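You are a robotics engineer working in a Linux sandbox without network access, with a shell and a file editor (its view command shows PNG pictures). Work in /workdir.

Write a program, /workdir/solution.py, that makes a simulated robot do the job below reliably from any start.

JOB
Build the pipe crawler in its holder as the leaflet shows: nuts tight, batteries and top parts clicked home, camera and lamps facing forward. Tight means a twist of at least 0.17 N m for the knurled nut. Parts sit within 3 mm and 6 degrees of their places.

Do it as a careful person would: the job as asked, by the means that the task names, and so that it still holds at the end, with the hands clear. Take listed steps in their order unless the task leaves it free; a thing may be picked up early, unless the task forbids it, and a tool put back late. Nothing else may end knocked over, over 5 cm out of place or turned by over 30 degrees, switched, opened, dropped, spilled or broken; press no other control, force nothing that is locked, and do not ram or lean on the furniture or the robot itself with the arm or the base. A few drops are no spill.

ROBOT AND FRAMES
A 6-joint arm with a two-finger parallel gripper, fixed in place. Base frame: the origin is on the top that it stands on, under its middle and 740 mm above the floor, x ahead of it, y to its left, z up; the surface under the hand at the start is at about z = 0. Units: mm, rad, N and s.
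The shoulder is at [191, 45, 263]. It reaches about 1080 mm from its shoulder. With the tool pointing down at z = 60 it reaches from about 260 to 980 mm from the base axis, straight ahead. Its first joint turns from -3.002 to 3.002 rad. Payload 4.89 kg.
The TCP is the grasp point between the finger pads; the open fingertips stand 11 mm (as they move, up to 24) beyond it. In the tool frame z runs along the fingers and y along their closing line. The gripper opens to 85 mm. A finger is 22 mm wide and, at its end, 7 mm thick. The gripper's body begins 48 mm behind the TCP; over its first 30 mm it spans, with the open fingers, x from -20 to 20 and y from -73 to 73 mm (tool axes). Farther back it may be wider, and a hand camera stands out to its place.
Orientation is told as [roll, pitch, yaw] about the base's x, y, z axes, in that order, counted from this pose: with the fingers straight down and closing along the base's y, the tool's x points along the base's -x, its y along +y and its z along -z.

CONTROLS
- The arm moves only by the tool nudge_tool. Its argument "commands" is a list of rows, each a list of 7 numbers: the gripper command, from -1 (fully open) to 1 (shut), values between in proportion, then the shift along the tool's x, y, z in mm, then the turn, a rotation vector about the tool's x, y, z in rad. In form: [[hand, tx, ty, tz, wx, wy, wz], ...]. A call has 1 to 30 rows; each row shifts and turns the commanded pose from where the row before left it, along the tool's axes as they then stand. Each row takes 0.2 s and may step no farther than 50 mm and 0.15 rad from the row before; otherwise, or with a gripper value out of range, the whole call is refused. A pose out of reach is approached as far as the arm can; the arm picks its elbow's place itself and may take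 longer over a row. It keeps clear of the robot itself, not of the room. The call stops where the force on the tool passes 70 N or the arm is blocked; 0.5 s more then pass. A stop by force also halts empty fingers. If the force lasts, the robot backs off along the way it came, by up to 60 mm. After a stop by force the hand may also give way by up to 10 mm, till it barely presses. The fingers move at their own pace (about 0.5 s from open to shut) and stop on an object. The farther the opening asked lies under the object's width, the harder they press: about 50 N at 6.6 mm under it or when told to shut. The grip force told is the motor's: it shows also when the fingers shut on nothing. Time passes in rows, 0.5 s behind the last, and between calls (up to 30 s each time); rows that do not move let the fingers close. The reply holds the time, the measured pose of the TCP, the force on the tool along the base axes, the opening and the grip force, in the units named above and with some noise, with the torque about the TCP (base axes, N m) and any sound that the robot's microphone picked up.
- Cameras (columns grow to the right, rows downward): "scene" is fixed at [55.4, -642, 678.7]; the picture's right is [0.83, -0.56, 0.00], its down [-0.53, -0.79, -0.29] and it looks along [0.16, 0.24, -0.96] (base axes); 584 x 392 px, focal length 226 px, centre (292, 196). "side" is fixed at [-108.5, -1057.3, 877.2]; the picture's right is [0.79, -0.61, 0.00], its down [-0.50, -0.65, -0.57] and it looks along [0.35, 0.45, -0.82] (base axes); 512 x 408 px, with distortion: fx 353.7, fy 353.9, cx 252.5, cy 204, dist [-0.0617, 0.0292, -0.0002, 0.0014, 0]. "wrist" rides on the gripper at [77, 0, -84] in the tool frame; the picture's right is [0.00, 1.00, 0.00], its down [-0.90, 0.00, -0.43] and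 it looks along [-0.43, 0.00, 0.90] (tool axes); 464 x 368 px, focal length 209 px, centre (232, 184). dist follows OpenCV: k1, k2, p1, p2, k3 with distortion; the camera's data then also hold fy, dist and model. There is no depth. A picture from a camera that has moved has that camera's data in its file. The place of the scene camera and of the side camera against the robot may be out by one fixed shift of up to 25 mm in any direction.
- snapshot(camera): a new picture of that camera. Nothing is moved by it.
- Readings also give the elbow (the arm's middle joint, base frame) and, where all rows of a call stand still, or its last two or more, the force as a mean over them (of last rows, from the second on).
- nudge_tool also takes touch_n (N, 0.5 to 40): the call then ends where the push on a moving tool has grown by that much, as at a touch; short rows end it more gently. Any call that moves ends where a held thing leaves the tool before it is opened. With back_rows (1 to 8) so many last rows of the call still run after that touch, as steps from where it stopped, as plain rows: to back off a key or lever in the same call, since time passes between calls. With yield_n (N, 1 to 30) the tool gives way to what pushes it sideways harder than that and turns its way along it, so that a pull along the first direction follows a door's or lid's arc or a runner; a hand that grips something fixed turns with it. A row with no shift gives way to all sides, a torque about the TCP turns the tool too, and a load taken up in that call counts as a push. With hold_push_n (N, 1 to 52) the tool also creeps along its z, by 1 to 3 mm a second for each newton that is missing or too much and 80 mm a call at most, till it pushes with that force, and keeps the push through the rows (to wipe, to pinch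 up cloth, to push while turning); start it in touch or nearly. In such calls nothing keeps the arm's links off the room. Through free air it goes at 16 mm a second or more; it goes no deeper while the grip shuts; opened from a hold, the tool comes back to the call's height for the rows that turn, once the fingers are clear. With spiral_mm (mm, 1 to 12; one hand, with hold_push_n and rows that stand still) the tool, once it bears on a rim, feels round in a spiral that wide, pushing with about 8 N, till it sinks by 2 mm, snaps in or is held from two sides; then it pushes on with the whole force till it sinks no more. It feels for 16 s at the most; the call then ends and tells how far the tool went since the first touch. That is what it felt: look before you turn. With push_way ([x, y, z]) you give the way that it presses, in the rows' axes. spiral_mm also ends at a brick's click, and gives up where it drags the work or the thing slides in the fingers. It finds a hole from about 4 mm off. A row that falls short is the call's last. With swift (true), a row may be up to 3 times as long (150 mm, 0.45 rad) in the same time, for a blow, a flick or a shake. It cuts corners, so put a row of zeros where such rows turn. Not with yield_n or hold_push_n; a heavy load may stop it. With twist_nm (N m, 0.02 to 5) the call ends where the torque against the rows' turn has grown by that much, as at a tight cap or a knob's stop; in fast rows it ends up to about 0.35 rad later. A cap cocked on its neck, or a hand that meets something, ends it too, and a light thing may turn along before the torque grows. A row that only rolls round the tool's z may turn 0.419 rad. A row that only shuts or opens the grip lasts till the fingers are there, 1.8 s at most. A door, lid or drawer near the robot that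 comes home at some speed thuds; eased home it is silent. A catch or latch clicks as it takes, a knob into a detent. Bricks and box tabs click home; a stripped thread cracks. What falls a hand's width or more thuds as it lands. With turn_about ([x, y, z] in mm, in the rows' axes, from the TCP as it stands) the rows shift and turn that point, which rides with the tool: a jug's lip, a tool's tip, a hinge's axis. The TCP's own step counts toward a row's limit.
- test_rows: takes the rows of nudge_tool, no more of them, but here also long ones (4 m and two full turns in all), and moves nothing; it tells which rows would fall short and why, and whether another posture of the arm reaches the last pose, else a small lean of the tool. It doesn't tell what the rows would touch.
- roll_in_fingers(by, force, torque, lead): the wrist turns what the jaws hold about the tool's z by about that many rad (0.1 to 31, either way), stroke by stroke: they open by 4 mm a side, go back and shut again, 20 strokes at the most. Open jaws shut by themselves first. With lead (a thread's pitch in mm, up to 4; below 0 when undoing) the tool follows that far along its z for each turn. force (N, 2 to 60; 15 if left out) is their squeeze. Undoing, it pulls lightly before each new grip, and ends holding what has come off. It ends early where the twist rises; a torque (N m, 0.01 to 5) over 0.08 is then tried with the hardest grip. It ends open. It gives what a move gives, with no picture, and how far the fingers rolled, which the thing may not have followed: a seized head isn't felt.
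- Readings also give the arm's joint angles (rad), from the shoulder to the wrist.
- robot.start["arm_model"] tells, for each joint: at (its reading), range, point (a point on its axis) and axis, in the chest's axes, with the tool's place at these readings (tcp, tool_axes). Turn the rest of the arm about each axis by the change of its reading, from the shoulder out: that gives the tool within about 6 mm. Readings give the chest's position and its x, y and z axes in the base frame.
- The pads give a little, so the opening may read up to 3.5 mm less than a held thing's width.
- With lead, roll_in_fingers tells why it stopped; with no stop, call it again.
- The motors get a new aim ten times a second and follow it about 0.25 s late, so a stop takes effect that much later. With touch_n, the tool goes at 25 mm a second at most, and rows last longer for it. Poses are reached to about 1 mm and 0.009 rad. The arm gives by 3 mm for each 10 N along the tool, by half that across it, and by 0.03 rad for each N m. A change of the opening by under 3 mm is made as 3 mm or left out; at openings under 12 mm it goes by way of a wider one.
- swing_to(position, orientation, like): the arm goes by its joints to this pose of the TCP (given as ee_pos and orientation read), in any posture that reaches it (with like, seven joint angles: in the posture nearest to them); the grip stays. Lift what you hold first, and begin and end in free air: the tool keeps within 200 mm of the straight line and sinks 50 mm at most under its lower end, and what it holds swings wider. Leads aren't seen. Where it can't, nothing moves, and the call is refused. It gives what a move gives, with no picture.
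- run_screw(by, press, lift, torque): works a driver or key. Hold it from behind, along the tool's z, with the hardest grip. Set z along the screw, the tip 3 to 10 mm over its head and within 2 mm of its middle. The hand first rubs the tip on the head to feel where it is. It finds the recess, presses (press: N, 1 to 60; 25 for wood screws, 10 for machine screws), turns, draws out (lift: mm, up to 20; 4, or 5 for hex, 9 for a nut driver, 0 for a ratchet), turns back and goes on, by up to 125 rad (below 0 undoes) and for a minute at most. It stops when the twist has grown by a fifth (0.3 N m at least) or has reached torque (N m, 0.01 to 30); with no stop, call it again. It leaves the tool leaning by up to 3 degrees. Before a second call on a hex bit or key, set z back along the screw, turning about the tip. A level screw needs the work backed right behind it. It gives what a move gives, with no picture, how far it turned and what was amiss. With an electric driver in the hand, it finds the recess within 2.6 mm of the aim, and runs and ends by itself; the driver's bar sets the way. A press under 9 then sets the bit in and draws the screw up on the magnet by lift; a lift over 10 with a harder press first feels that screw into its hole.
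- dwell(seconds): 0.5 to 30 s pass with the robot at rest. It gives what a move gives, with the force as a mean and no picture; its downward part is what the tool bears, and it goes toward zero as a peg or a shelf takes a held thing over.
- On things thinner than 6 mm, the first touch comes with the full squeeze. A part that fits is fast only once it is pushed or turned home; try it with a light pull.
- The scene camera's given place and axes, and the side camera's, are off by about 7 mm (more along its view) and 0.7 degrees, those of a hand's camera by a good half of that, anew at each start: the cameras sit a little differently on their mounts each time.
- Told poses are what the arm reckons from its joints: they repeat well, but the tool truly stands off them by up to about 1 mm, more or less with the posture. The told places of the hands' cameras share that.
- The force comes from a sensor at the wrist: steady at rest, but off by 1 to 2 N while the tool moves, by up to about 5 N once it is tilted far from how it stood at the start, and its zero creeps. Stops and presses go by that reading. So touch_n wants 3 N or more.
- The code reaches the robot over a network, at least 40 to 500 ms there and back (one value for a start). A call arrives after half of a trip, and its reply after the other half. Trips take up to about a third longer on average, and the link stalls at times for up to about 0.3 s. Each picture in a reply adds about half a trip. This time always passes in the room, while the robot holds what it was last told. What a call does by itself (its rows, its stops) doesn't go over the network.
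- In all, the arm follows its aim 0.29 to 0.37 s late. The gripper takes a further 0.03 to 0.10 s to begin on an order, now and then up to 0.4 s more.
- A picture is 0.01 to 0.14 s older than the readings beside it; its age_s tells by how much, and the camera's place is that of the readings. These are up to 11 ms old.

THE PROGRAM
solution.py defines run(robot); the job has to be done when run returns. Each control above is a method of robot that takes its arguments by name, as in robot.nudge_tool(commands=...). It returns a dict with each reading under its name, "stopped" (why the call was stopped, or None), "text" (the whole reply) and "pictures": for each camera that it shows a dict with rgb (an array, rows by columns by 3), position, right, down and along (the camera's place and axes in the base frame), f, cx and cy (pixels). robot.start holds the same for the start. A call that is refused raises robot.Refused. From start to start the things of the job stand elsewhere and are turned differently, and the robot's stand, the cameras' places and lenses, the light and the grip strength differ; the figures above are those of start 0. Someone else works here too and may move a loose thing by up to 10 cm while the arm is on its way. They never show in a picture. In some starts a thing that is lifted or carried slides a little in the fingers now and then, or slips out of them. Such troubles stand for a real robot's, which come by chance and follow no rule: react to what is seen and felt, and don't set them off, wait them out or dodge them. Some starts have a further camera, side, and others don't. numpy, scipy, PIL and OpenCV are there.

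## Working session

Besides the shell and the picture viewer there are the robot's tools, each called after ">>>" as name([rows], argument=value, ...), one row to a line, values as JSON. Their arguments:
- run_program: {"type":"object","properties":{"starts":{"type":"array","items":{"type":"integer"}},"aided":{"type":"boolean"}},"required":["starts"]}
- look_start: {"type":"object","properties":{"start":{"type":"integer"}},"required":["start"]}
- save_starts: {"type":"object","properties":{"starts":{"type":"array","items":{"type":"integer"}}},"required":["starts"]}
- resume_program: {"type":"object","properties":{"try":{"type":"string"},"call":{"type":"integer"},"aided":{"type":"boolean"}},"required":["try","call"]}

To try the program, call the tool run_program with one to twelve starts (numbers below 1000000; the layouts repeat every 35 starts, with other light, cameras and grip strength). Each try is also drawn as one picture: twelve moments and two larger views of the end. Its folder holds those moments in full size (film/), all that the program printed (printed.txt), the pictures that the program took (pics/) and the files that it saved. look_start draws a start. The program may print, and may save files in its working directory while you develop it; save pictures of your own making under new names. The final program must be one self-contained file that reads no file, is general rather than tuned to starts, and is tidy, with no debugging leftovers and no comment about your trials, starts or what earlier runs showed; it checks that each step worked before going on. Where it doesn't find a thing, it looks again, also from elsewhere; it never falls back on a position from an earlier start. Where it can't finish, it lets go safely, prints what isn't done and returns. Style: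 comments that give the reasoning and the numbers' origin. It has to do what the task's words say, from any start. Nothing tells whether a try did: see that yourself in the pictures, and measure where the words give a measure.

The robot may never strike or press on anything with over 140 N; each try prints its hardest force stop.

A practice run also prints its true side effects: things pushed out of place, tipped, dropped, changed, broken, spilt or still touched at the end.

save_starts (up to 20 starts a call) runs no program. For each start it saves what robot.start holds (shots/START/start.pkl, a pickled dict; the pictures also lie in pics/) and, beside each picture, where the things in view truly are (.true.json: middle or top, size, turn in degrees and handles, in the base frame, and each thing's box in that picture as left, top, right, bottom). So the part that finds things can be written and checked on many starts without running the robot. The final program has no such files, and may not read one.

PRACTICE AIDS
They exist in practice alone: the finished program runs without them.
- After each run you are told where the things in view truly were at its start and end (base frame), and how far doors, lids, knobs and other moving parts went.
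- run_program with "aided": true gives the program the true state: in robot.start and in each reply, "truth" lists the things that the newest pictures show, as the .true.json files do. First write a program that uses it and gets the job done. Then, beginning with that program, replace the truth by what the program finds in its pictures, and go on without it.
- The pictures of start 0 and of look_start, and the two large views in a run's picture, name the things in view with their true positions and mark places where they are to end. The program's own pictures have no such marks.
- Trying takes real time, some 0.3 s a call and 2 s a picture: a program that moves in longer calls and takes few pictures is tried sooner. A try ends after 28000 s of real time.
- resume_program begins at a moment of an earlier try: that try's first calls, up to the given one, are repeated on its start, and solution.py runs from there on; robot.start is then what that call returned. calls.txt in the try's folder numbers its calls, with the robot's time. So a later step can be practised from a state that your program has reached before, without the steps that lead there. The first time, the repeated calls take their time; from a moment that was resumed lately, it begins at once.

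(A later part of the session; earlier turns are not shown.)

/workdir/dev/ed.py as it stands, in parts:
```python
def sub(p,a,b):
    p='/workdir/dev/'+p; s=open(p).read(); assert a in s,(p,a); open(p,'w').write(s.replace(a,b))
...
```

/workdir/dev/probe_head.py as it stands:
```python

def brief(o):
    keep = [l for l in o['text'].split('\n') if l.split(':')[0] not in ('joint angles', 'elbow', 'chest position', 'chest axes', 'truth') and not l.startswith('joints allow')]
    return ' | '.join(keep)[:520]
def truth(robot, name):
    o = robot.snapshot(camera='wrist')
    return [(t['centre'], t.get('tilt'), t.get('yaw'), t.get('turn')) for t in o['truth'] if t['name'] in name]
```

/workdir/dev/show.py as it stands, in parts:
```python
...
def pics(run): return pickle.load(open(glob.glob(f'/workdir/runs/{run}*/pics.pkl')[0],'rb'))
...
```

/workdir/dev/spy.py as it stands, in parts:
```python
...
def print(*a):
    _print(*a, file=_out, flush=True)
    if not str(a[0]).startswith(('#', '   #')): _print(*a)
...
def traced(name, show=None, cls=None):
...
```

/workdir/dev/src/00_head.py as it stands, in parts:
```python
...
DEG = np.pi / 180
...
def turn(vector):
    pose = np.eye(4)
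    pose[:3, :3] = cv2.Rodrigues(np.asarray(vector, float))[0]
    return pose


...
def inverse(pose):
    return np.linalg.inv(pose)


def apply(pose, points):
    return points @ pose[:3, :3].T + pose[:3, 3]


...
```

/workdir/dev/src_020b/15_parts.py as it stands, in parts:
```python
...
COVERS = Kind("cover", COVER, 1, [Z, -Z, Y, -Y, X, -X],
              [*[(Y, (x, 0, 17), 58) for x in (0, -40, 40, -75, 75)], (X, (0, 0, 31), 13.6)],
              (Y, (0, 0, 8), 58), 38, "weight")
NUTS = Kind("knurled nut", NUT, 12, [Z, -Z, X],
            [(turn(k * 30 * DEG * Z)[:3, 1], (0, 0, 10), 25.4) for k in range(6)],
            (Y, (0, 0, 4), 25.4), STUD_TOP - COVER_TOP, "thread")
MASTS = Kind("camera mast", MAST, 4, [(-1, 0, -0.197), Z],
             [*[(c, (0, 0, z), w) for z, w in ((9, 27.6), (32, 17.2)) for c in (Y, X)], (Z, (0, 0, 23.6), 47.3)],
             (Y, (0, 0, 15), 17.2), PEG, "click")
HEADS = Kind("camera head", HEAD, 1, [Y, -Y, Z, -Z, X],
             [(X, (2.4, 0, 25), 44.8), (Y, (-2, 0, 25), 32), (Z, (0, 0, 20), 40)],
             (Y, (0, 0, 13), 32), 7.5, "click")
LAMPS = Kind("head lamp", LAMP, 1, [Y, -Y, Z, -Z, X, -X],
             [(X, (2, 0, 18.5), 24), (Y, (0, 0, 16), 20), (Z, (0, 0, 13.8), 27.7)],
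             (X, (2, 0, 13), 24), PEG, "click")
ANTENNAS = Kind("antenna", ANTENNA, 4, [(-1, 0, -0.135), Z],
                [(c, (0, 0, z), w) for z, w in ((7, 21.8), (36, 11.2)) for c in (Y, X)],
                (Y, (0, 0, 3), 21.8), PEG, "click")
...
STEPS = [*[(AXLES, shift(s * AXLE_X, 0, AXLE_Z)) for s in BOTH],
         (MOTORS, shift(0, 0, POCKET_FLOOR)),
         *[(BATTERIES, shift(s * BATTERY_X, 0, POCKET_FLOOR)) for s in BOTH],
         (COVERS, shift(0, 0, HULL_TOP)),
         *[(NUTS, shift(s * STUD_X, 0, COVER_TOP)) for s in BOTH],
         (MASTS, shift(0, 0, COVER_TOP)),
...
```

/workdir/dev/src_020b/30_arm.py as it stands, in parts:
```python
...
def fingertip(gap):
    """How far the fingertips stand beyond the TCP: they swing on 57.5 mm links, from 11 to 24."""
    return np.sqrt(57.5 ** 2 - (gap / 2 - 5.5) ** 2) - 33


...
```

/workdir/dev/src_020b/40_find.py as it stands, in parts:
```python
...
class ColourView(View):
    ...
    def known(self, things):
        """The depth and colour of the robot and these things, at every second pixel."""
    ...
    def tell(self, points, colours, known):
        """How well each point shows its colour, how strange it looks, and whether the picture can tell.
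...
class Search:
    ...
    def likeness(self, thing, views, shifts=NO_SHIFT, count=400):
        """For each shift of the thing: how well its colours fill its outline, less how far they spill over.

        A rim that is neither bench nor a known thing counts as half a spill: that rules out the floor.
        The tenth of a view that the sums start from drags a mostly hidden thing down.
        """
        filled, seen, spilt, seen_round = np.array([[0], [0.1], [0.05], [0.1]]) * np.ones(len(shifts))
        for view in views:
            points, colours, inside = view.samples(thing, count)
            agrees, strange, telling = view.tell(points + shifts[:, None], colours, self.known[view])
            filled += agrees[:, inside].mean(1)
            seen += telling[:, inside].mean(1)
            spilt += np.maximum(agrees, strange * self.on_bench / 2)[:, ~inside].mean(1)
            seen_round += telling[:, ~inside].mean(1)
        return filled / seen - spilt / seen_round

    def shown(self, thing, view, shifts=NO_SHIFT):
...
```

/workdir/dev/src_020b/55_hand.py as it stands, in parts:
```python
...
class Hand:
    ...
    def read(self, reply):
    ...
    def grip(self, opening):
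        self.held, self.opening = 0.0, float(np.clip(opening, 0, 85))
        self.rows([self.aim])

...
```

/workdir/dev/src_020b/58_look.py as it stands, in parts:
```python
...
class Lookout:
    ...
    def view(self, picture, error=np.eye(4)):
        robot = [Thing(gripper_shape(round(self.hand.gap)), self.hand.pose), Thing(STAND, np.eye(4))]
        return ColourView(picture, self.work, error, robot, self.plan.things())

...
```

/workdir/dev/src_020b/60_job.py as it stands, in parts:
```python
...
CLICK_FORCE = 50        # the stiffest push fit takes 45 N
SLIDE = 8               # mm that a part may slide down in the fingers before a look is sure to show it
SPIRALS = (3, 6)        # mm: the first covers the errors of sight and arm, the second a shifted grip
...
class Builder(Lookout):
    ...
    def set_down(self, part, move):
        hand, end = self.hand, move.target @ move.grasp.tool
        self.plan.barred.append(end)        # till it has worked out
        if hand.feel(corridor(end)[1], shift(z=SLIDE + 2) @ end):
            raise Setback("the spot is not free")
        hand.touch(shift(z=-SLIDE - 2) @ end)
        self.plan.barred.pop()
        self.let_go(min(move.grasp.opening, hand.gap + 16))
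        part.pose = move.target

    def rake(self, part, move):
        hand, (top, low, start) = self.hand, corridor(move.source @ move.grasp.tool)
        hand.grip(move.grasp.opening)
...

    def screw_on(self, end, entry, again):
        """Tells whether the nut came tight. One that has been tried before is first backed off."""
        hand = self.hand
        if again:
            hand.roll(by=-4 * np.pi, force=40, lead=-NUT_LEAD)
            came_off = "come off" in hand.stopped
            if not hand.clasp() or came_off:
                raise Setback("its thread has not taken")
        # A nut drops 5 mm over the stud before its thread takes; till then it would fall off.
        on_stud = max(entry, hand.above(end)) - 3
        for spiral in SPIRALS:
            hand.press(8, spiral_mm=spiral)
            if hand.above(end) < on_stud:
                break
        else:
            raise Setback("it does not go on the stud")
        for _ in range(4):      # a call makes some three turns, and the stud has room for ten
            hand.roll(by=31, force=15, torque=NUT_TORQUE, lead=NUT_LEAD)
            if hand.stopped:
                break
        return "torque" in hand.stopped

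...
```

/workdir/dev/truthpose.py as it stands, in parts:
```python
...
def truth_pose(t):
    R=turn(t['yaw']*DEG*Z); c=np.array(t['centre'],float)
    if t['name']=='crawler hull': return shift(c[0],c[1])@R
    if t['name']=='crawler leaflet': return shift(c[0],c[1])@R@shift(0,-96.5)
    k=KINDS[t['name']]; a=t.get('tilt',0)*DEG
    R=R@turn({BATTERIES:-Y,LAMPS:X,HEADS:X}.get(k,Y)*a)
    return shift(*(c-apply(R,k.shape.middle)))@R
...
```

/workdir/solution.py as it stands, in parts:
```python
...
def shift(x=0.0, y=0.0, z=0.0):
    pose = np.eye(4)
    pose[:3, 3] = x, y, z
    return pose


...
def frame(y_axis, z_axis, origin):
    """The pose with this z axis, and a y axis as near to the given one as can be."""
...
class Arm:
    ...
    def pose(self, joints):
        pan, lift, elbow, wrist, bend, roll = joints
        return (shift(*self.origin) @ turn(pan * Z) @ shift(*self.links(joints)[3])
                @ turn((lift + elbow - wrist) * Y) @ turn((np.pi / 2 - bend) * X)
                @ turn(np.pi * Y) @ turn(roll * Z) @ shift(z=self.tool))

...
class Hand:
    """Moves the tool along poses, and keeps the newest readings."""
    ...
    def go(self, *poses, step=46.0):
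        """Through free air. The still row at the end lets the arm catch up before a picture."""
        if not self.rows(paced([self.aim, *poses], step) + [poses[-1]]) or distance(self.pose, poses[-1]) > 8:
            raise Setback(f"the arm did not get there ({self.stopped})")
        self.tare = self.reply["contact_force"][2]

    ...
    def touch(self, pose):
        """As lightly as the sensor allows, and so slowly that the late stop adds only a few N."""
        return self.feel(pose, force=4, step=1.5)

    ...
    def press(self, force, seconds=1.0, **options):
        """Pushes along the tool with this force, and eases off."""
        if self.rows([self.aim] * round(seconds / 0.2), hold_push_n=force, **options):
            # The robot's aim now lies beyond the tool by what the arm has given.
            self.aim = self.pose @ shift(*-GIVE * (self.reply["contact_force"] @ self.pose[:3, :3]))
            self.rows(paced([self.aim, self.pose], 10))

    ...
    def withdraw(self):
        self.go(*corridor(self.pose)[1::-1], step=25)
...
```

```bash
cd /workdir/runs; grep -c "leant\|blocked" 024_*/log.txt | tr '\n' ' '; echo; grep -h "^verdict" 024_*/log.txt | cut -c1-330; grep -h "DARING" 024_*/log.txt; echo; grep -n -B3 -A32 "camera mast: something" 024_start332/log.txt | cut -c1-230; grep -h "in_seat" 024_start332/log.txt | tail -9 | cut -c1-200; cat /tmp/a5.txt /tmp/a6.txt | grep -v "no hull" | grep -v "\[\]"
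```

```text
024_start327/log.txt:0 024_start328/log.txt:0 024_start329/log.txt:0 024_start330/log.txt:0 024_start331/log.txt:0 024_start332/log.txt:0 024_start333/log.txt:0 024_start334/log.txt:0 024_start335/log.txt:0 024_start336/log.txt:0 024_start337/log.txt:0 024_start338/log.txt:0 
verdict xy/z/tilt/yaw hull z 52.0 axle 0.2/0.0/0/0 axle 1.1/0.0/0/1 motor 0.0/0.5/0/1 pack 0.2/0.4/0/0 pack 0.2/0.4/0/0 cover 1.0/-0.4/0/0 nut 0.7/-1.6/0/0 nut 0.7/-1.6/0/0 mast 1.0/-0.7/0/0 head 0.8/-1.0/0/0 antenna 0.8/-0.8/0/0 lamp 1.3/-0.8/0/0 lamp 1.8/-0.8/0/0
verdict xy/z/tilt/yaw hull z 52.0 axle 1.0/0.0/0/0 axle 0.0/0.0/0/0 motor 1.0/0.5/0/0 pack 1.0/0.4/0/0 pack 0.0/0.4/0/0 cover 1.4/-0.4/0/0 nut 1.0/-1.6/0/0 nut 0.0/-1.6/0/0 mast 1.4/-0.7/0/0 head 1.9/-1.0/1/1 antenna 1.4/-0.8/0/0 lamp 1.4/-0.8/0/0 lamp 1.4/-0.8/0/0
verdict xy/z/tilt/yaw hull z 52.0 axle 0.9/0.0/0/0 axle 1.1/0.0/0/1 motor 0.0/0.5/0/0 pack 0.2/0.4/0/1 pack 0.9/0.4/0/0 cover 0.0/-0.4/0/1 nut 0.6/-1.6/0/0 nut 0.8/-1.6/0/0 mast 0.0/-0.7/0/1 head 0.8/-1.0/0/1 antenna 0.7/-0.8/0/2 lamp 1.9/-0.8/0/1 lamp 1.8/-0.8/0/1
verdict xy/z/tilt/yaw hull z 52.0 axle 2.2/0.0/0/1 axle 2.3/0.0/0/0 motor 1.0/0.5/0/0 pack 0.2/0.4/0/0 pack 0.9/0.4/0/0 cover 0.0/-0.4/0/0 nut 0.6/-1.6/0/0 nut 0.8/-1.6/0/0 mast 0.0/-0.7/0/0 head 0.4/-1.0/0/0 antenna 0.7/-0.8/0/0 lamp 0.9/-0.8/0/0 lamp 0.5/-0.8/0/0
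verdict xy/z/tilt/yaw hull z 52.0 axle 1.4/0.0/0/1 axle 0.9/0.0/0/1 motor 1.0/0.5/0/0 pack 0.9/0.4/0/1 pack 1.2/0.4/0/1 cover 1.0/-0.4/0/0 nut 0.8/-1.6/0/0 nut 0.6/-1.6/0/0 mast 1.0/-0.7/0/1 head 0.8/-1.0/0/0 antenna 1.6/-0.8/0/0 lamp 0.6/-0.8/0/1 lamp 0.6/-0.8/0/1
verdict xy/z/tilt/yaw hull z 52.0 axle 1.4/0.0/0/0 axle 1.0/0.0/0/0 motor 0.0/-0.5/0/0 pack 0.0/-0.6/0/1 pack 0.0/0.4/0/0 cover 1.0/-0.4/0/0 nut 0.0/-1.6/0/0 nut 0.0/-1.6/0/0 mast 1.0/-0.7/0/1 head 1.9/0.0/5/1 antenna 1.0/-0.8/0/0 lamp 1.0/-0.8/0/0 lamp 1.0/-0.8/0/0
verdict xy/z/tilt/yaw hull z 52.0 axle 0.2/0.0/0/1 axle 2.2/0.0/0/1 motor 1.4/0.5/0/0 pack 0.9/0.4/0/0 pack 0.2/0.4/0/0 cover 1.4/-0.4/0/0 nut 0.7/-1.6/0/0 nut 0.7/-1.6/0/0 mast 1.4/-0.7/0/0 head 0.8/-1.0/0/0 antenna 1.6/-0.8/0/0 lamp 1.3/-0.8/0/0 lamp 1.0/-0.8/0/0
verdict xy/z/tilt/yaw hull z 52.0 axle 1.1/0.0/0/0 axle 0.9/0.0/0/0 motor 1.0/0.5/0/0 pack 0.9/0.4/0/0 pack 0.2/0.4/0/0 cover 1.4/-0.4/0/0 nut 0.7/-1.6/0/0 nut 0.7/-1.6/0/0 mast 1.4/-0.7/0/0 head 0.8/-1.0/2/0 antenna 1.6/-0.8/0/0 lamp 0.6/-0.8/0/1 lamp 1.3/-0.8/0/0
verdict xy/z/tilt/yaw hull z 52.0 axle 1.4/0.0/0/1 axle 1.4/0.0/0/0 motor 1.0/0.5/0/0 pack 0.2/0.4/0/0 pack 0.2/0.4/0/0 cover 1.4/-0.4/0/0 nut 0.7/-1.6/0/0 nut 0.7/-1.6/0/0 mast 1.4/-0.7/0/0 head 1.5/-1.0/2/0 antenna 0.7/-0.8/0/0 lamp 1.4/-0.8/0/0 lamp 1.0/-0.8/0/0
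verdict xy/z/tilt/yaw hull z 52.0 axle 1.1/0.0/0/1 axle 0.9/0.0/0/1 motor 1.0/0.5/0/1 pack 0.2/0.4/0/1 pack 0.2/0.4/0/1 cover 1.4/-0.4/0/0 nut 0.7/-1.6/0/0 nut 0.7/-1.6/0/0 mast 1.4/-0.7/0/0 head 0.8/0.0/2/1 antenna 0.7/-0.8/0/0 lamp 1.9/-0.8/0/1 lamp 1.8/-0.8/0/1
verdict xy/z/tilt/yaw hull z 52.0 axle 0.9/0.0/0/1 axle 1.4/0.0/0/1 motor 0.0/0.5/0/0 pack 0.2/0.4/0/0 pack 1.2/0.4/0/0 cover 1.0/-0.4/0/0 nut 0.6/-1.6/0/0 nut 0.8/-1.6/0/0 mast 1.0/-0.7/0/1 head 0.8/-1.0/2/0 antenna 0.7/-0.8/0/1 lamp 0.6/-0.8/0/1 lamp 0.6/-0.8/0/0
verdict xy/z/tilt/yaw hull z 52.0 axle 1.4/0.0/0/0 axle 1.4/0.0/0/0 motor 1.0/0.5/0/0 pack 0.0/0.4/0/1 pack 0.0/0.4/0/0 cover 0.0/0.6/0/1 nut 0.0/-0.6/0/0 nut 0.0/-0.6/0/0 mast 0.0/-0.7/0/0 head 0.6/-1.0/1/1 antenna 1.0/-0.8/0/1 lamp 1.0/-0.8/0/1 lamp 1.4/-0.8/0/0
#39 t=98 take move  gap 33.6 of 27.7 play 8 r 1061 DARING 

113-#268 t=1027 measure_crawler [-0.6  1.   0.1] [-0.  -0.   0.9] 
114-#268 t=1027 carry  err [ 2.5  0.4 15.5] 1deg tilt 1/1 z 166 !! 
115-   #269 nudg {touch_: 8} d=[ 530.1 -221.9  134. ] F=[0.0, -2.0, 2.4] gap=17.9 stopped in row 16: TOUCH
116:camera mast: something is in the way over its seat
117-   #270 clasp gap 17.9 lean 0 force 65.8
118-#273 t=1038 carry  err [ 2.2 -1.4 15.4] 1deg tilt 0/1 z 93 !! 
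119-   #274 nudg {touch_: 8} d=[-16.1   9.8  17.6] F=[0.6, -1.7, 1.5] gap=17.9 stopped in row 17: TOUCH
120-   #275 clasp gap 17.9 lean 0 force 65.8
121-#278 t=1048 carry SLID 17 err [ 1.2 -1.7 -2.4] 0deg tilt 0/0 z 94 
122-#282 t=1059 recover 
123-#286 t=1067 name_parts 
124-#293 t=1085 study camera mast [508. -44.  15.] [0.62, 0.52, 0.37, 0.0, 0.66] err [ 1.1 -0.2 -0.2] 1deg tilt 1/0 z 24 cpu 15
125-#293 t=1085 find camera mast err [ 1.1 -0.2 -0.2] 1deg tilt 1/0 z 24 [507. -44.  24.] cpu 17
126-#295 t=1103 locate camera mast [0.65, 0.62] True err [ 1.3 -0.6 -0.2] 1deg tilt 1/0 z 24 
127-   #297 clasp gap 17.9 lean 1 force 66.0
128-#298 t=1112 take seat  gap 17.9 of 17.2  r 450  
129-#300 t=1115 measure_crawler [-0.  -0.2  0.2] [-0.  -0.   0.2] 
130-#300 t=1115 carry  err [ 2.2 -0.3 -0.3] 1deg tilt 1/1 z 182 
131-   #302 nudg {touch_: 4} d=[0.7 0.2 5.1] F=[0.4, -1.7, 1.1] gap=17.9 stopped in row 12: TOUCH
132-   #303 nudg {hold_p: 50, spiral: 3} d=[ 1.2  1.2 -1.8] F=[-0.9, -1.2, 2.3] gap=17.9 went: [0.3, 0.8, -1.5] | heard: snap | stopped in row 5: SANK
133-#307 t=1137 locate camera head [0.73, 0.73] True err [ 1.4 -1.7 -0. ] 0deg tilt 90/90 z 16 
134-   #309 clasp gap 44.8 lean 0 force 65.4
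135-#310 t=1148 take move  gap 44.8 of 44.8  r 515  
136-#312 t=1150 carry  err [ 1.8 -2.1  0.2] 0deg tilt 90/90 z 101 
137-#318 t=1163 locate camera head [0.73, 0.73] True err [ 2.  -1.3 -0.1] 1deg tilt 90/90 z 16 
138-   #320 clasp gap 44.8 lean 21 force 65.2
139-#321 t=1173 take move  gap 44.8 of 44.8  r 570  
140-#323 t=1178 carry  err [-0.1  0.1 -1.5] 0deg tilt 0/0 z 92 
141-#329 t=1194 locate camera head [0.66, 0.62] True err [ 1.5  0.2 -0.1] 0deg tilt 0/0 z 20 
142-   #331 clasp gap 31.9 lean 0 force 65.8
143-#332 t=1204 take seat  gap 31.9 of 32  r 476  
144-#334 t=1207 measure_crawler [ 0.1 -0.5  0.1] [ 0.  -0.  -0.5] 
145-#334 t=1207 carry SLID 18 err [ 0.8  0.3 -1.1] 8deg tilt 0/8 z 201 
146-   #336 nudg {touch_: 4} d=[0.2 0.4 5.6] F=[-0.9, -1.6, 1.7] gap=31.9 stopped in row 11: TOUCH
147-   #337 nudg {hold_p: 50, spiral: 3} d=[-1.3  0.3 -2.5] F=[-0.2, -2.6, 2.3] gap=31.9 went: [-1.7, -0.1, -8.0] | heard: snap | stopped in row 5: SANK
148-#341 t=1231 locate antenna [0.73, 0.73] True err [ 1.1 -0.6  0.9] 1deg tilt 98/98 z 8 
#449 t=1529 in_seat wheel axle 3 0.70 True [-1.6 -1.4 -2.5] [1.  0.1 0.4] err [-0.1 -2.   0.7] 0deg tilt 0/0 z 38 
#449 t=1529 in_seat wheel axle 3 0.65 True [ 0.8 -0.2 -3.1] [-0.6 -0.3 -0.2] err [ 1.9 -1.6  0.7] 0deg tilt 0/0 z 38 
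#449 t=1529 in_seat cover 3 0.70 True [-0.1 -0.6 -0.1] [-2.   0.  -0.1] err [ 0.9 -0.2  1.1] 0deg tilt 0/0 z 61 
#449 t=1529 in_seat knurled nut 3 0.78 True [-0.8 -0.3 -1.6] [-1.3  1.4  0.1] err [ 0.9 -0.9  2.3] 0deg tilt 0/0 z 78 
#449 t=1529 in_seat knurled nut 3 0.77 True [-0.9  0.5 -2.6] [ 1.8  2.  -1.7] err [ 0.9 -1.4  2.3] 0deg tilt 0/0 z 78 
#449 t=1529 in_seat camera head 3 0.63 False [-0.9  0.1  0.3] [-0.1  6.5 -0.1] err [2.5 0.  0.7] 5deg tilt 0/5 z 132 
#449 t=1529 in_seat antenna 3 0.67 True [ 0.2  0.6 -1.5] [ 0.4 -0.   0.5] err [0.9 0.3 1.4] 0deg tilt 0/0 z 99 
#449 t=1529 in_seat head lamp 3 0.63 True [-0.8  0.5 -2.6] [-0.6  2.5  0. ] err [ 0.9 -0.5  1.4] 0deg tilt 0/0 z 85 
#449 t=1529 in_seat head lamp 3 0.56 True [-1.2  1.  -1.8] [ 0.9  2.5 -1.3] err [ 1.  -0.5  1.6] 0deg tilt 0/0 z 85 
3 32.9s 1112311123222 ['aside wheel axle True', 'eff battery pack 3.2 r=205']
6 78.8s 1213311123323 ['eff wheel axle 3.3 r=273']
12 16.1s 1223212123222 ['aside head lamp True']
14 34.2s 1222211132332 ['aside battery pack True']
18 33.0s 1112312132322 ['aside knurled nut True']
20 21.1s 1112221132222 ['aside gear motor True', 'aside wheel axle True']
23 21.6s 1112211133333 ['eff head lamp 3.4 r=400', 'eff head lamp 3.4 r=400']
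33 15.1s 1122311132333 ['aside camera mast True']
3 9.2s 1113211122322 ['aside wheel axle True']
10 12.4s 1113311233333 ['aside head lamp True']
12 7.6s 1213212122222 ['aside head lamp True']
13 14.1s 1112211223322 ['aside antenna True']
14 15.4s 1223211133222 ['aside battery pack True']
18 14.1s 1213312122223 ['aside knurled nut True']
20 11.3s 1112321122332 ['aside gear motor True']
22 6.6s 1112211122333 ['aside battery pack True']
```

```bash
cd /workdir/runs; grep -n -B8 -A14 "the fingers missed" 024_start335/log.txt | cut -c1-230;  grep -n -B4 -A8 "the fingers missed" 024_start329/log.txt 024_start338/log.txt -h | cut -c1-230; grep -h -B4 -A8 "cover: something" 024_start337/log.txt | cut -c1-230
```

```text
60-   #171 clasp gap 58.1 lean 0 force 51.4
61-#172 t=454 take seat  gap 58.1 of 58  r 600  
62-#174 t=456 measure_crawler [-0. -0. -0.] [-0.  0.  0.] 
63-#174 t=456 carry  err [ 1.  -0.  -0.7] 0deg tilt 0/0 z 147 
64-   #177 nudg {touch_: 4} d=[ 0.1  0.  -0.4] F=[0.3, -0.3, -0.2] gap=58.1 stopped in row 6: TOUCH
65-#183 t=480 in_seat cover 2 0.88 True [-0.2  0.4 -0.1] [-0.2  0.1 -0.5] err [ 0.5 -0.  -0.4] 1deg tilt 0/0 z 62 
66-#185 t=485 locate knurled nut [0.79, 0.8] True err [ 0.9 -0.4 -0.3] 0deg tilt 0/0 z 8 
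67-   #187 clasp gap 0.0 lean 0 force 39.7
68:knurled nut: the fingers missed it
69-#189 t=495 recover 
70-#193 t=503 name_parts 
71-#199 t=518 study knurled nut [ 465. -563.    7.] [0.85, 0.84, 0.0, 0.85] err [ 0.7  0.1 -0.5] 0deg tilt 0/0 z 8 
72-#199 t=518 find knurled nut err [ 0.7  0.1 -0.5] 0deg tilt 0/0 z 8 [ 466. -563.    8.] 
73-#201 t=522 locate knurled nut [0.82, 0.82] True err [ 0.5 -0.  -0.5] 0deg tilt 0/0 z 8 
74-   #203 clasp gap 23.2 lean 0 force 51.8
75-#204 t=532 take seat  gap 23.2 of 25.4  r 694  
76-#206 t=534 measure_crawler [ 0.   0.5 -0.1] [-0.   0.  -0.4] 
77-#206 t=534 carry  err [-0.2  0.4  0.5] 0deg tilt 0/0 z 164 
78-   #208 nudg {touch_: 4} d=[ 0.  -0.  10.3] F=[0.3, -0.8, 0.5] gap=23.2 stopped in row 9: TOUCH
79-   #209 nudg {hold_p: 8, spiral: 3} d=[-1.8 -0.1  5.4] F=[0.2, -1.1, -0.1] gap=23.2 went: [-1.7, -0.3, -5.0] | stopped in row 5: SANK
80-   #210 roll {by: 31, force: 15, torque: 0.25, lead: 1.0} d=[-2.9  0.2  2.3] F=[0.3, -0.5, -0.8] gap=35.1 fingers rolled: 16.93 | strokes: 6
81-   #211 roll {by: 31, force: 15, torque: 0.25, lead: 1.0} d=[-1.7 -0.9 -0.7] F=[0.0, -0.6, -0.9] gap=35.1 fingers rolled: 18.85 | strokes: 7
82-   #212 roll {by: 31, force: 15, torque: 0.25, lead: 1.0} d=[-2.  -0.  -1.5] F=[0.1, -0.6, -0.9] gap=35.1 fingers rolled: 2.077 | strokes: 3 | stopped: the twist at the wrist rose to the torque asked for
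15-   #67 nudg {touch_: 4} d=[-0.2 -0.5  0.4] F=[0.1, -0.2, 1.1] gap=16.8 stopped in row 20: TOUCH
16-#73 t=207 in_seat wheel axle 2 0.67 True [-0.2  1.1  0. ] [ 0.  -0.2  0.1] err [-0.5  0.4  0.1] 0deg tilt 0/0 z 38 
17-#75 t=216 locate wheel axle [0.71, 0.71] True err [-0.4 -1.1  0. ] 1deg tilt 1/0 z 33 
18-   #77 clasp gap 0.0 lean 28 force 45.1
19:wheel axle: the fingers missed it
20-#79 t=227 recover 
21-#83 t=238 name_parts 
22-#83 t=238 study wheel axle [212.  82.  72.] [0.7, 0.7, 0.0] None 
23-#89 t=255 study wheel axle [285.  96.  29.] [0.73] err [-0.7 -0.5 -0.5] 4deg tilt 0/56 z 34 
24-#89 t=255 find wheel axle err [-0.7 -0.5 -0.5] 4deg tilt 0/56 z 34 [252.  87.  33.] cpu 4
25-#91 t=262 locate wheel axle [0.69, 0.69] True err [-0.8 -1.2 -0.5] 4deg tilt 0/56 z 34 
26-   #93 clasp gap 16.8 lean 70 force 56.0
27-#94 t=272 take move  gap 16.8 of 16  r 210  
--
3-#20 t=43 calibrate [ 1.4  3.4 -2.4] [ 0.3 -0.1 -0.1] hull [ 0.9 -0.4 -0. ] [ 0.1  0.2 -0.2] 
4-#34 t=63 name_parts 7 axle 0.73 axle 0.73 motor 0.63 pack 0.74 pack 0.61 cover 0.79 nut 0.76 nut 0.75 mast 0.55 head 0.74 antenna 0.78 lamp 0.74 lamp 0.73 cpu 29
5-#36 t=96 locate wheel axle [0.75, 0.75] True err [-0.7  0.5  0.1] 0deg tilt 0/0 z 33 
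6-   #38 clasp gap 0.0 lean 1 force 52.3
7:wheel axle: the fingers missed it
8-#40 t=105 recover 
9-#44 t=118 name_parts 
10-#51 t=136 study wheel axle [ 790. -418.   29.] [0.75, 0.17, 0.0, 0.0, 0.78] err [-0.6  0.2 -0.5] 7deg tilt 0/143 z 34 
11-#51 t=136 find wheel axle err [-0.6  0.2 -0.5] 7deg tilt 0/143 z 34 [ 823. -404.   33.] cpu 5
12-#53 t=139 locate wheel axle [0.75, 0.74] True err [-0.2 -0.3 -0.5] 7deg tilt 1/143 z 34 
13-   #55 clasp gap 17.2 lean 1 force 65.9
14-#56 t=147 take seat  gap 17.2 of 16  r 864  
15-#58 t=151 measure_crawler [-0.4 -0.3 -0. ] [-0.  0. -0.] 
   #144 nudg {touch_: 4} d=[-0.3  0.  15.1] F=[0.7, -1.5, -1.2] gap=36.0 stopped in row 11: TOUCH
   #145 nudg {hold_p: 50, spiral: 3} d=[-1.5 -0.7 -0.3] F=[-1.0, -0.1, 3.0] gap=36.0 went: [-1.5, -0.4, -12.8] | heard: snap | stopped in row 5: SANK
#149 t=386 locate cover [0.85, 0.85] True err [-0.   0.3 -0.7] 0deg tilt 0/0 z 18 
   #150 nudg {touch_: 8} d=[ 919.7 -210.4   38.7] F=[1.0, -0.3, 1.2] gap=80.3 stopped in row 19: TOUCH
cover: something is in the way
#152 t=396 recover 
#156 t=405 name_parts 
#163 t=426 study cover [ 990. -183.   57.] [0.86, 0.85] err [-0.4  1.  -0.9] 180deg tilt 0/0 z 18 cpu 7
#163 t=426 find cover err [-0.4  1.  -0.9] 180deg tilt 0/0 z 18 [ 973. -201.   17.] cpu 11
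#165 t=436 locate cover [0.75, 0.83] True err [-0.4  0.7 -0.8] 0deg tilt 0/0 z 18 
#167 t=439 locate cover [0.83, 0.83] True err [-0.3  0.8 -0.9] 0deg tilt 0/0 z 18 
   #169 clasp gap 57.9 lean 21 force 46.9
#170 t=450 take move  gap 57.9 of 58  r 935  
```

```bash
cd /workdir/dev; ./py <<'EOF'
import glob,re,collections
for f in sorted(glob.glob('/workdir/runs/0*/log.txt')):
    L=open(f).read().split('\n'); name=None; mode=None
    for i,l in enumerate(L):
        m=re.match(r'#\d+ t=\d+ locate (.*?) \[',l)
        if m: name=m.group(1)
        m=re.match(r'#\d+ t=\d+ take (\w+)',l)
        if m: mode=m.group(1)
        m=re.match(r'#(\d+) t=\d+ carry (SLID \d+)? ?err \[(.*?)\] (-?\d+)deg tilt (\d+)/(\d+)',l)
        if m:
            e=[float(x) for x in m.group(3).split()]; t=abs(int(m.group(5))-int(m.group(6)))
            if m.group(2) or abs(e[2])>3 or (t>=3 and name!='wheel axle'): print(f[14:26],m.group(1),name,mode,m.group(2),e,m.group(4),'deg',m.group(5),m.group(6))
H=collections.defaultdict(collections.Counter)
for f in sorted(glob.glob('/workdir/runs/0*/log.txt')):
    for l in open(f):
        if l.startswith('verdict'):
            for n,t in re.findall(r'(\w+) [\d.]+/[-\d.]+/(\d+)/\d+',l): H[n][int(t)]+=1
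for n in H: print(n,sorted(H[n].items()))
EOF
sed -n 330,345p ../runs/024_start332/calls.txt
```

```text
017_start199 252 cover seat None [-0.1, 1.0, 4.8] 1 deg 0 1
017_start199 354 camera head seat None [0.1, 1.3, 5.6] 1 deg 0 1
017_start201 166 cover seat None [-1.2, 1.1, 4.1] 1 deg 0 0
017_start201 291 antenna move None [1.5, -0.4, 1.9] 3 deg 0 3
017_start203 49 wheel axle seat None [-0.5, -1.4, 5.7] 1 deg 0 1
017_start204 69 wheel axle seat None [0.4, -1.1, 5.9] 0 deg 0 0
017_start204 79 wheel axle seat SLID 6 [-0.1, 0.8, 0.7] 1 deg 0 1
017_start204 218 cover seat None [-0.2, 0.0, 5.8] 0 deg 0 0
017_start204 333 camera head seat None [-0.5, 1.1, 4.2] 1 deg 0 1
017_start205 41 wheel axle seat None [0.4, -0.7, 3.5] 0 deg 0 0
017_start205 431 head lamp seat None [0.1, 1.2, 3.7] 0 deg 0 0
018_start209 353 knurled nut seat None [0.2, 2.2, -0.1] -179 deg 0 179
018_start212 213 battery pack seat None [-0.2, -0.4, 3.2] 1 deg 0 1
018_start212 225 cover seat None [-0.2, -0.0, 3.3] 0 deg 0 0
018_start213 224 cover seat None [-0.8, 0.1, 3.1] 1 deg 0 0
018_start214 122 gear motor move SLID 6 [-1.3, 0.7, -5.4] 1 deg 0 1
018_start214 195 battery pack move None [1.5, 0.6, 3.9] 0 deg 0 0
018_start214 518 head lamp move SLID 6 [0.1, -0.8, -2.6] 1 deg 0 1
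018_start215 446 camera head move None [-0.6, -0.6, -1.2] 13 deg 0 11
018_start216 506 wheel axle move None [-24.4, -4.2, -54.0] 90 deg 90 39
019_start220 510 knurled nut move None [0.0, -0.4, -3.0] -178 deg 0 178
019_start220 589 head lamp move SLID 4 [0.3, 0.6, -3.4] 0 deg 0 0
019_start221 624 knurled nut move None [-1.3, 0.6, -0.5] -180 deg 0 180
019_start222 573 knurled nut move None [0.5, 0.4, 3.5] 0 deg 90 90
019_start223 648 knurled nut move None [-0.1, 1.6, 4.6] -0 deg 90 90
019_start224 126 head lamp move SLID 4 [0.4, -0.3, -4.4] 0 deg 90 90
019_start224 661 knurled nut move None [-1.8, -1.0, -1.1] -180 deg 0 180
019_start224 683 knurled nut move None [0.6, 0.5, -0.5] -180 deg 0 180
019_start225 495 wheel axle move None [-0.9, -0.7, -3.6] 90 deg 90 90
024_start329 343 head lamp move SLID 7 [0.4, -0.3, -5.7] 1 deg 0 1
024_start330 210 cover seat None [-1.0, 0.3, 4.2] 1 deg 1 0
024_start330 280 camera mast move None [-1.5, 0.3, -4.8] 1 deg 0 1
024_start331 54 wheel axle seat SLID 6 [1.6, -1.4, 0.1] 1 deg 0 1
024_start331 110 battery pack move None [0.1, 0.2, -3.2] 1 deg 0 1
024_start331 202 knurled nut move None [1.8, -2.5, -2.1] -3 deg 0 3
024_start331 301 camera head seat SLID 19 [1.3, -1.6, 6.9] 11 deg 0 11
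024_start332 145 battery pack move None [0.5, 3.2, 3.8] 2 deg 0 2
024_start332 219 knurled nut seat None [-0.2, 0.1, -3.7] 0 deg 0 0
024_start332 268 camera mast seat None [2.5, 0.4, 15.5] 1 deg 1 1
024_start332 273 camera mast seat None [2.2, -1.4, 15.4] 1 deg 0 1
024_start332 278 camera mast seat SLID 17 [1.2, -1.7, -2.4] 0 deg 0 0
024_start332 334 camera head seat SLID 18 [0.8, 0.3, -1.1] 8 deg 0 8
024_start336 140 battery pack seat SLID 6 [0.3, -0.2, -0.5] 0 deg 0 0
024_start336 354 camera head move None [12.3, -6.7, -1.3] 8 deg 0 8
024_start336 442 head lamp move None [2.5, -2.2, 3.2] 1 deg 0 1
axle [(0, 104)]
motor [(0, 52)]
pack [(0, 87), (1, 3), (90, 14)]
cover [(0, 49), (20, 1), (24, 1), (180, 1)]
nut [(0, 100), (1, 2), (180, 2)]
mast [(0, 41), (101, 11)]
head [(0, 22), (1, 8), (2, 9), (5, 1), (90, 11), (180, 1)]
antenna [(0, 40), (98, 12)]
lamp [(0, 80), (90, 24)]
330 1200.3 s nudge_tool
331 1201.5 s nudge_tool
332 1203.5 s nudge_tool
333 1207.2 s nudge_tool
334 1207.5 s snapshot
335 1211.1 s nudge_tool
336 1214.1 s nudge_tool
337 1220.7 s nudge_tool
338 1221.9 s nudge_tool
339 1224.2 s nudge_tool
340 1230.6 s nudge_tool
341 1230.8 s snapshot
342 1235.9 s nudge_tool
343 1237.3 s nudge_tool
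344 1239.6 s nudge_tool
345 1241.6 s nudge_tool
```

```bash
cd /workdir/dev; cat > /tmp/p.py <<'EOF'
def run(robot):
    hand = Hand(robot)
    def show(tag):
        o = robot.snapshot(camera='scene')
        T = o['truth'] + robot.snapshot(camera='wrist')['truth']
        t = [t for t in T if t['name'] == 'camera head'][-1]
        print(tag, {k: v for k, v in t.items() if k != 'box'}, brief(hand.reply)[:260]); return t
    t = show('start')
    x, y = 530, -220
    over = frame(hand.pose[:3, 1], -Z, (x, y, 152 + 24 + 30))
    hand.opening = 0
    hand.go(over)
    hand.touch(shift(z=-36) @ over); show('touch')
    for f in (15, 30, 50):
        hand.press(f, 1.6); hand.go(shift(z=10) @ hand.pose); show(f'press {f}'); hand.touch(shift(z=-36) @ over)
    hand.withdraw(); show('end')
EOF
cat src/*.py probe_head.py /tmp/p.py > ../solution.py
```

```text
(no output)
```

>>> resume_program(try="024_start332", call=339, aided=true)

```text
start 332: the program ran to its end; ended at 1260 s after 27 calls; force stops 0; side effects: none; picture: runs/025_start332/film.png
truly, at the start (base frame, mm): wheel axle middle [1001.0, -156.0, 33.0], turned -65.0 degrees; wheel axle middle [764.0, -172.0, 33.0], turned 52.0 degrees; gear motor middle [805.0, -319.0, 18.0], turned -16.0 degrees; crawler cover middle [103.0, -311.0, 17.0], turned -171.0 degrees; battery pack middle [664.0, -145.0, 12.0], turned -146.0 degrees; knurled nut middle [492.0, -440.0, 7.0], turned 136.0 degrees; battery pack middle [637.0, -38.0, 12.0], turned -90.0 degrees; knurled nut middle [522.0, -74.0, 7.0], turned -131.0 degrees; camera mast middle [337.0, -124.0, 12.0], turned 37.0 degrees; camera head middle [410.0, -347.0, 16.0], turned -148.0 degrees; head lamp middle [385.0, -273.0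, 10.0], turned -172.0 degrees; head lamp middle [415.0, -137.0, 10.0], turned -43.0 degrees; stub antenna middle [307.0, -273.0, 8.0], turned -61.0 degrees; crawler hull middle [530.0, -220.0, 52.0], turned -180.0 degrees; crawler leaflet middle [807.0, -487.0, 133.0], turned 175.0 degrees
truly, at the end (base frame, mm): wheel axle middle [450.0, -220.0, 38.0], turned 0.0 degrees; wheel axle middle [609.0, -218.0, 38.0], turned 1.0 degrees; gear motor middle [529.0, -219.0, 45.0], turned 0.0 degrees; crawler cover middle [529.0, -220.0, 61.0], turned -180.0 degrees; battery pack middle [567.0, -219.0, 45.0], turned -179.0 degrees; knurled nut middle [470.0, -220.0, 78.0], turned -101.0 degrees; battery pack middle [493.0, -220.0, 46.0], turned 0.0 degrees; knurled nut middle [590.0, -219.0, 78.0], turned -31.0 degrees; camera mast middle [529.0, -220.0, 95.0], turned 1.0 degrees; camera head middle [527.0, -220.0, 131.0], turned -179.0 degrees; head lamp middle [385.0, -273.0, 10.0], turned -172.0 degrees; head lamp middle [415.0, -137.0, 10.0], turned -43.0 degrees; stub antenna middle [307.0, -273.0, 8.0], turned -61.0 degrees; crawler hull middle [530.0, -219.0, 52.0], turned -180.0 degrees; crawler leaflet middle [807.0, -487.0, 133.0], turned 175.0 degrees
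start {'name': 'camera head', 'centre': [525.0, -220.0, 132.0], 'size': [45.0, 32.0, 40.0], 'yaw': -179.0, 'tilt': 7, 'foot_top_z': [109.0, 154.0]} t: 1224.2 | ee_pos: [529.7, -219.7, 249.0] | orientation: [0.007, 0.021, 0.008] | contact_force: [-0.7, -1.9, 1.7] | moment: [0.27, -0.13, 0.0] | finger_gap: 40.9 | finger_force: 0.1
touch {'name': 'camera head', 'centre': [525.0, -220.0, 132.0], 'size': [45.0, 32.0, 40.0], 'yaw': -179.0, 'tilt': 5, 'foot_top_z': [110.0, 154.0]} t: 1231.7 | ee_pos: [530.9, -220.8, 177.5] | orientation: [0.005, -0.002, 0.009] | contact_force: [-1.1, -1.2, 1.1] | moment: [0.17, -0.18, 0.01] | finger_gap: 0.0 | finger_force: 43.4 | stopped in row 23: the force on the tool changed by as much as was asked;
press 15 {'name': 'camera head', 'centre': [526.0, -220.0, 131.0], 'size': [45.0, 32.0, 40.0], 'yaw': -179.0, 'tilt': 2, 'foot_top_z': [110.0, 152.0]} t: 1237.4 | ee_pos: [530.6, -220.1, 183.9] | orientation: [0.0, -0.002, 0.008] | contact_force: [-0.3, -2.0, 1.2] | moment: [0.27, -0.06, -0.01] | finger_gap: 0.0 | finger_force: 43.7
press 30 {'name': 'camera head', 'centre': [527.0, -220.0, 131.0], 'size': [45.0, 32.0, 40.0], 'yaw': -179.0, 'tilt': 0, 'foot_top_z': [111.0, 151.0]} t: 1245.7 | ee_pos: [529.3, -220.2, 182.3] | orientation: [0.0, -0.001, 0.009] | contact_force: [-0.1, -1.2, 0.5] | moment: [0.15, -0.04, -0.01] | finger_gap: 0.0 | finger_force: 44.1
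press 50 {'name': 'camera head', 'centre': [527.0, -220.0, 131.0], 'size': [45.0, 32.0, 40.0], 'yaw': -179.0, 'tilt': 0, 'foot_top_z': [111.0, 151.0]} t: 1253.8 | ee_pos: [527.3, -219.2, 180.0] | orientation: [0.0, -0.002, 0.009] | contact_force: [-0.4, -0.9, 0.9] | moment: [0.11, -0.09, -0.01] | finger_gap: 0.0 | finger_force: 43.9
end {'name': 'camera head', 'centre': [527.0, -220.0, 131.0], 'size': [45.0, 32.0, 40.0], 'yaw': -179.0, 'tilt': 0, 'foot_top_z': [111.0, 151.0]} t: 1258.8 | ee_pos: [528.9, -219.7, 260.2] | orientation: [0.0, -0.002, 0.009] | contact_force: [0.0, -1.9, 0.5] | moment: [0.26, -0.03, -0.02] | finger_gap: 0.0 | finger_force: 43.4
```

```bash
cd /workdir/dev; ./py <<'EOF'
from ed import *
sub('src/40_find.py','''            agrees, strange, telling = view.tell(points + shifts[:, None], colours, self.known[view])
            filled += agrees[:, inside].mean(1)
            seen += telling[:, inside].mean(1)
            spilt += np.maximum(agrees, strange * self.on_bench / 2)[:, ~inside].mean(1)
            seen_round += telling[:, ~inside].mean(1)
''','''            agrees, strange, telling = view.tell(points + shifts[:, None], colours, self.known[view])
            body, rim = [cells / max(cells.sum(), 1) for cells in (inside, ~inside)]
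            filled += agrees @ body
            seen += telling @ body
            spilt += np.maximum(agrees, strange * self.on_bench / 2) @ rim
            seen_round += telling @ rim
''')
sub('src/60_job.py','''    def screw_on(self''','''    def press_level(self, part):
        """Presses on the part's top with the shut fingertips: a catch may take at a slant, and keep it."""
        hand = self.hand
        top = part.pose @ shift(z=part.shape.high[2] + fingertip(0))
        over = frame(hand.pose[:3, 1], -Z, top[:3, 3] + 15 * Z)
        hand.grip(0)
        hand.go(over, step=25)
        if hand.touch(shift(z=-20) @ over):
            hand.press(LEVEL_FORCE, 2)
        hand.withdraw()
        hand.grip(85)

    def screw_on(self''')
sub('src/60_job.py','''        part.pose = move.target
        # A catch proves''','''        part.pose = move.target
        if home and kind is HEADS:      # it alone has no broad base under it
            self.press_level(part)
        # A catch proves''')
sub('src/60_job.py','''SLIDE = 8   ''','''LEVEL_FORCE = 35        # at the fingertips' edge that is 0.4 N m against a catch's friction
SLIDE = 8   ''')
EOF
cat > tipped.py <<'EOF'
# dev: takes each part for its seat tipped in the fingers, once
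_rng = np.random.default_rng(); _done = set(); _take = Builder.take
def _tipped(self, move):
    key = len(self.fitted)
    if move.seat is not None and not move.lodged and key not in _done and key >= 2:
        _done.add(key); kind = STEPS[key][0]
        a = _rng.choice([-1, 1]) * _rng.uniform(6, 11) * (0.4 if kind is COVERS else 1)
        up = {HEADS: 10, MASTS: 6, ANTENNAS: 2, LAMPS: 4, NUTS: 2}.get(kind, 3)
        print(f'#TIP {kind.name} {a:.0f}')
        c = fingertip(move.grasp.width) - 8
        move = move._replace(grasp=move.grasp._replace(tool=move.grasp.tool @ shift(z=c - up) @ turn(a * DEG * Y) @ shift(z=-c)))
    return _take(self, move)
Builder.take = _tipped
traced('press_level', lambda *a: ())
EOF
./build.sh dev tipped.py; rm -f log.txt ../log.txt
./py <<'EOF'
exec(open('load.py').read())
E=[]
for d in sorted(glob.glob('/workdir/runs/0*/pics.pkl')):
    if '/018' in d or '/019' in d: continue
    D=pickle.load(open(d,'rb')); T=[t for p in D['pics'][-3:] for t in p['truth'] or []]
    hull=[t for t in T if t['name']=='crawler hull']; ax=[t for t in T if t['name']=='wheel axle']; nuts=[t for t in T if t['name']=='knurled nut']
    if not hull or D['pics'][-1].get('seated',0)<13: continue
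    H=truth_pose(hull[-1]); loc=np.array([apply(inverse(H),np.array(t['centre'])) for t in ax[-2:]]); n=np.array([apply(inverse(H),np.array(t['centre'])) for t in nuts[-2:]])
    E+= [(abs(l[0])-79,l[1]) for l in loc]
E=np.array(E); print(len(E),E.mean(0),E.std(0),np.sort(np.abs(E[:,1]))[-8:])
EOF
```

```text
2004 ../solution.pyTraceback (most recent call last):
  File "<stdin>", line 5, in <module>
TypeError: list indices must be integers or slices, not str
```

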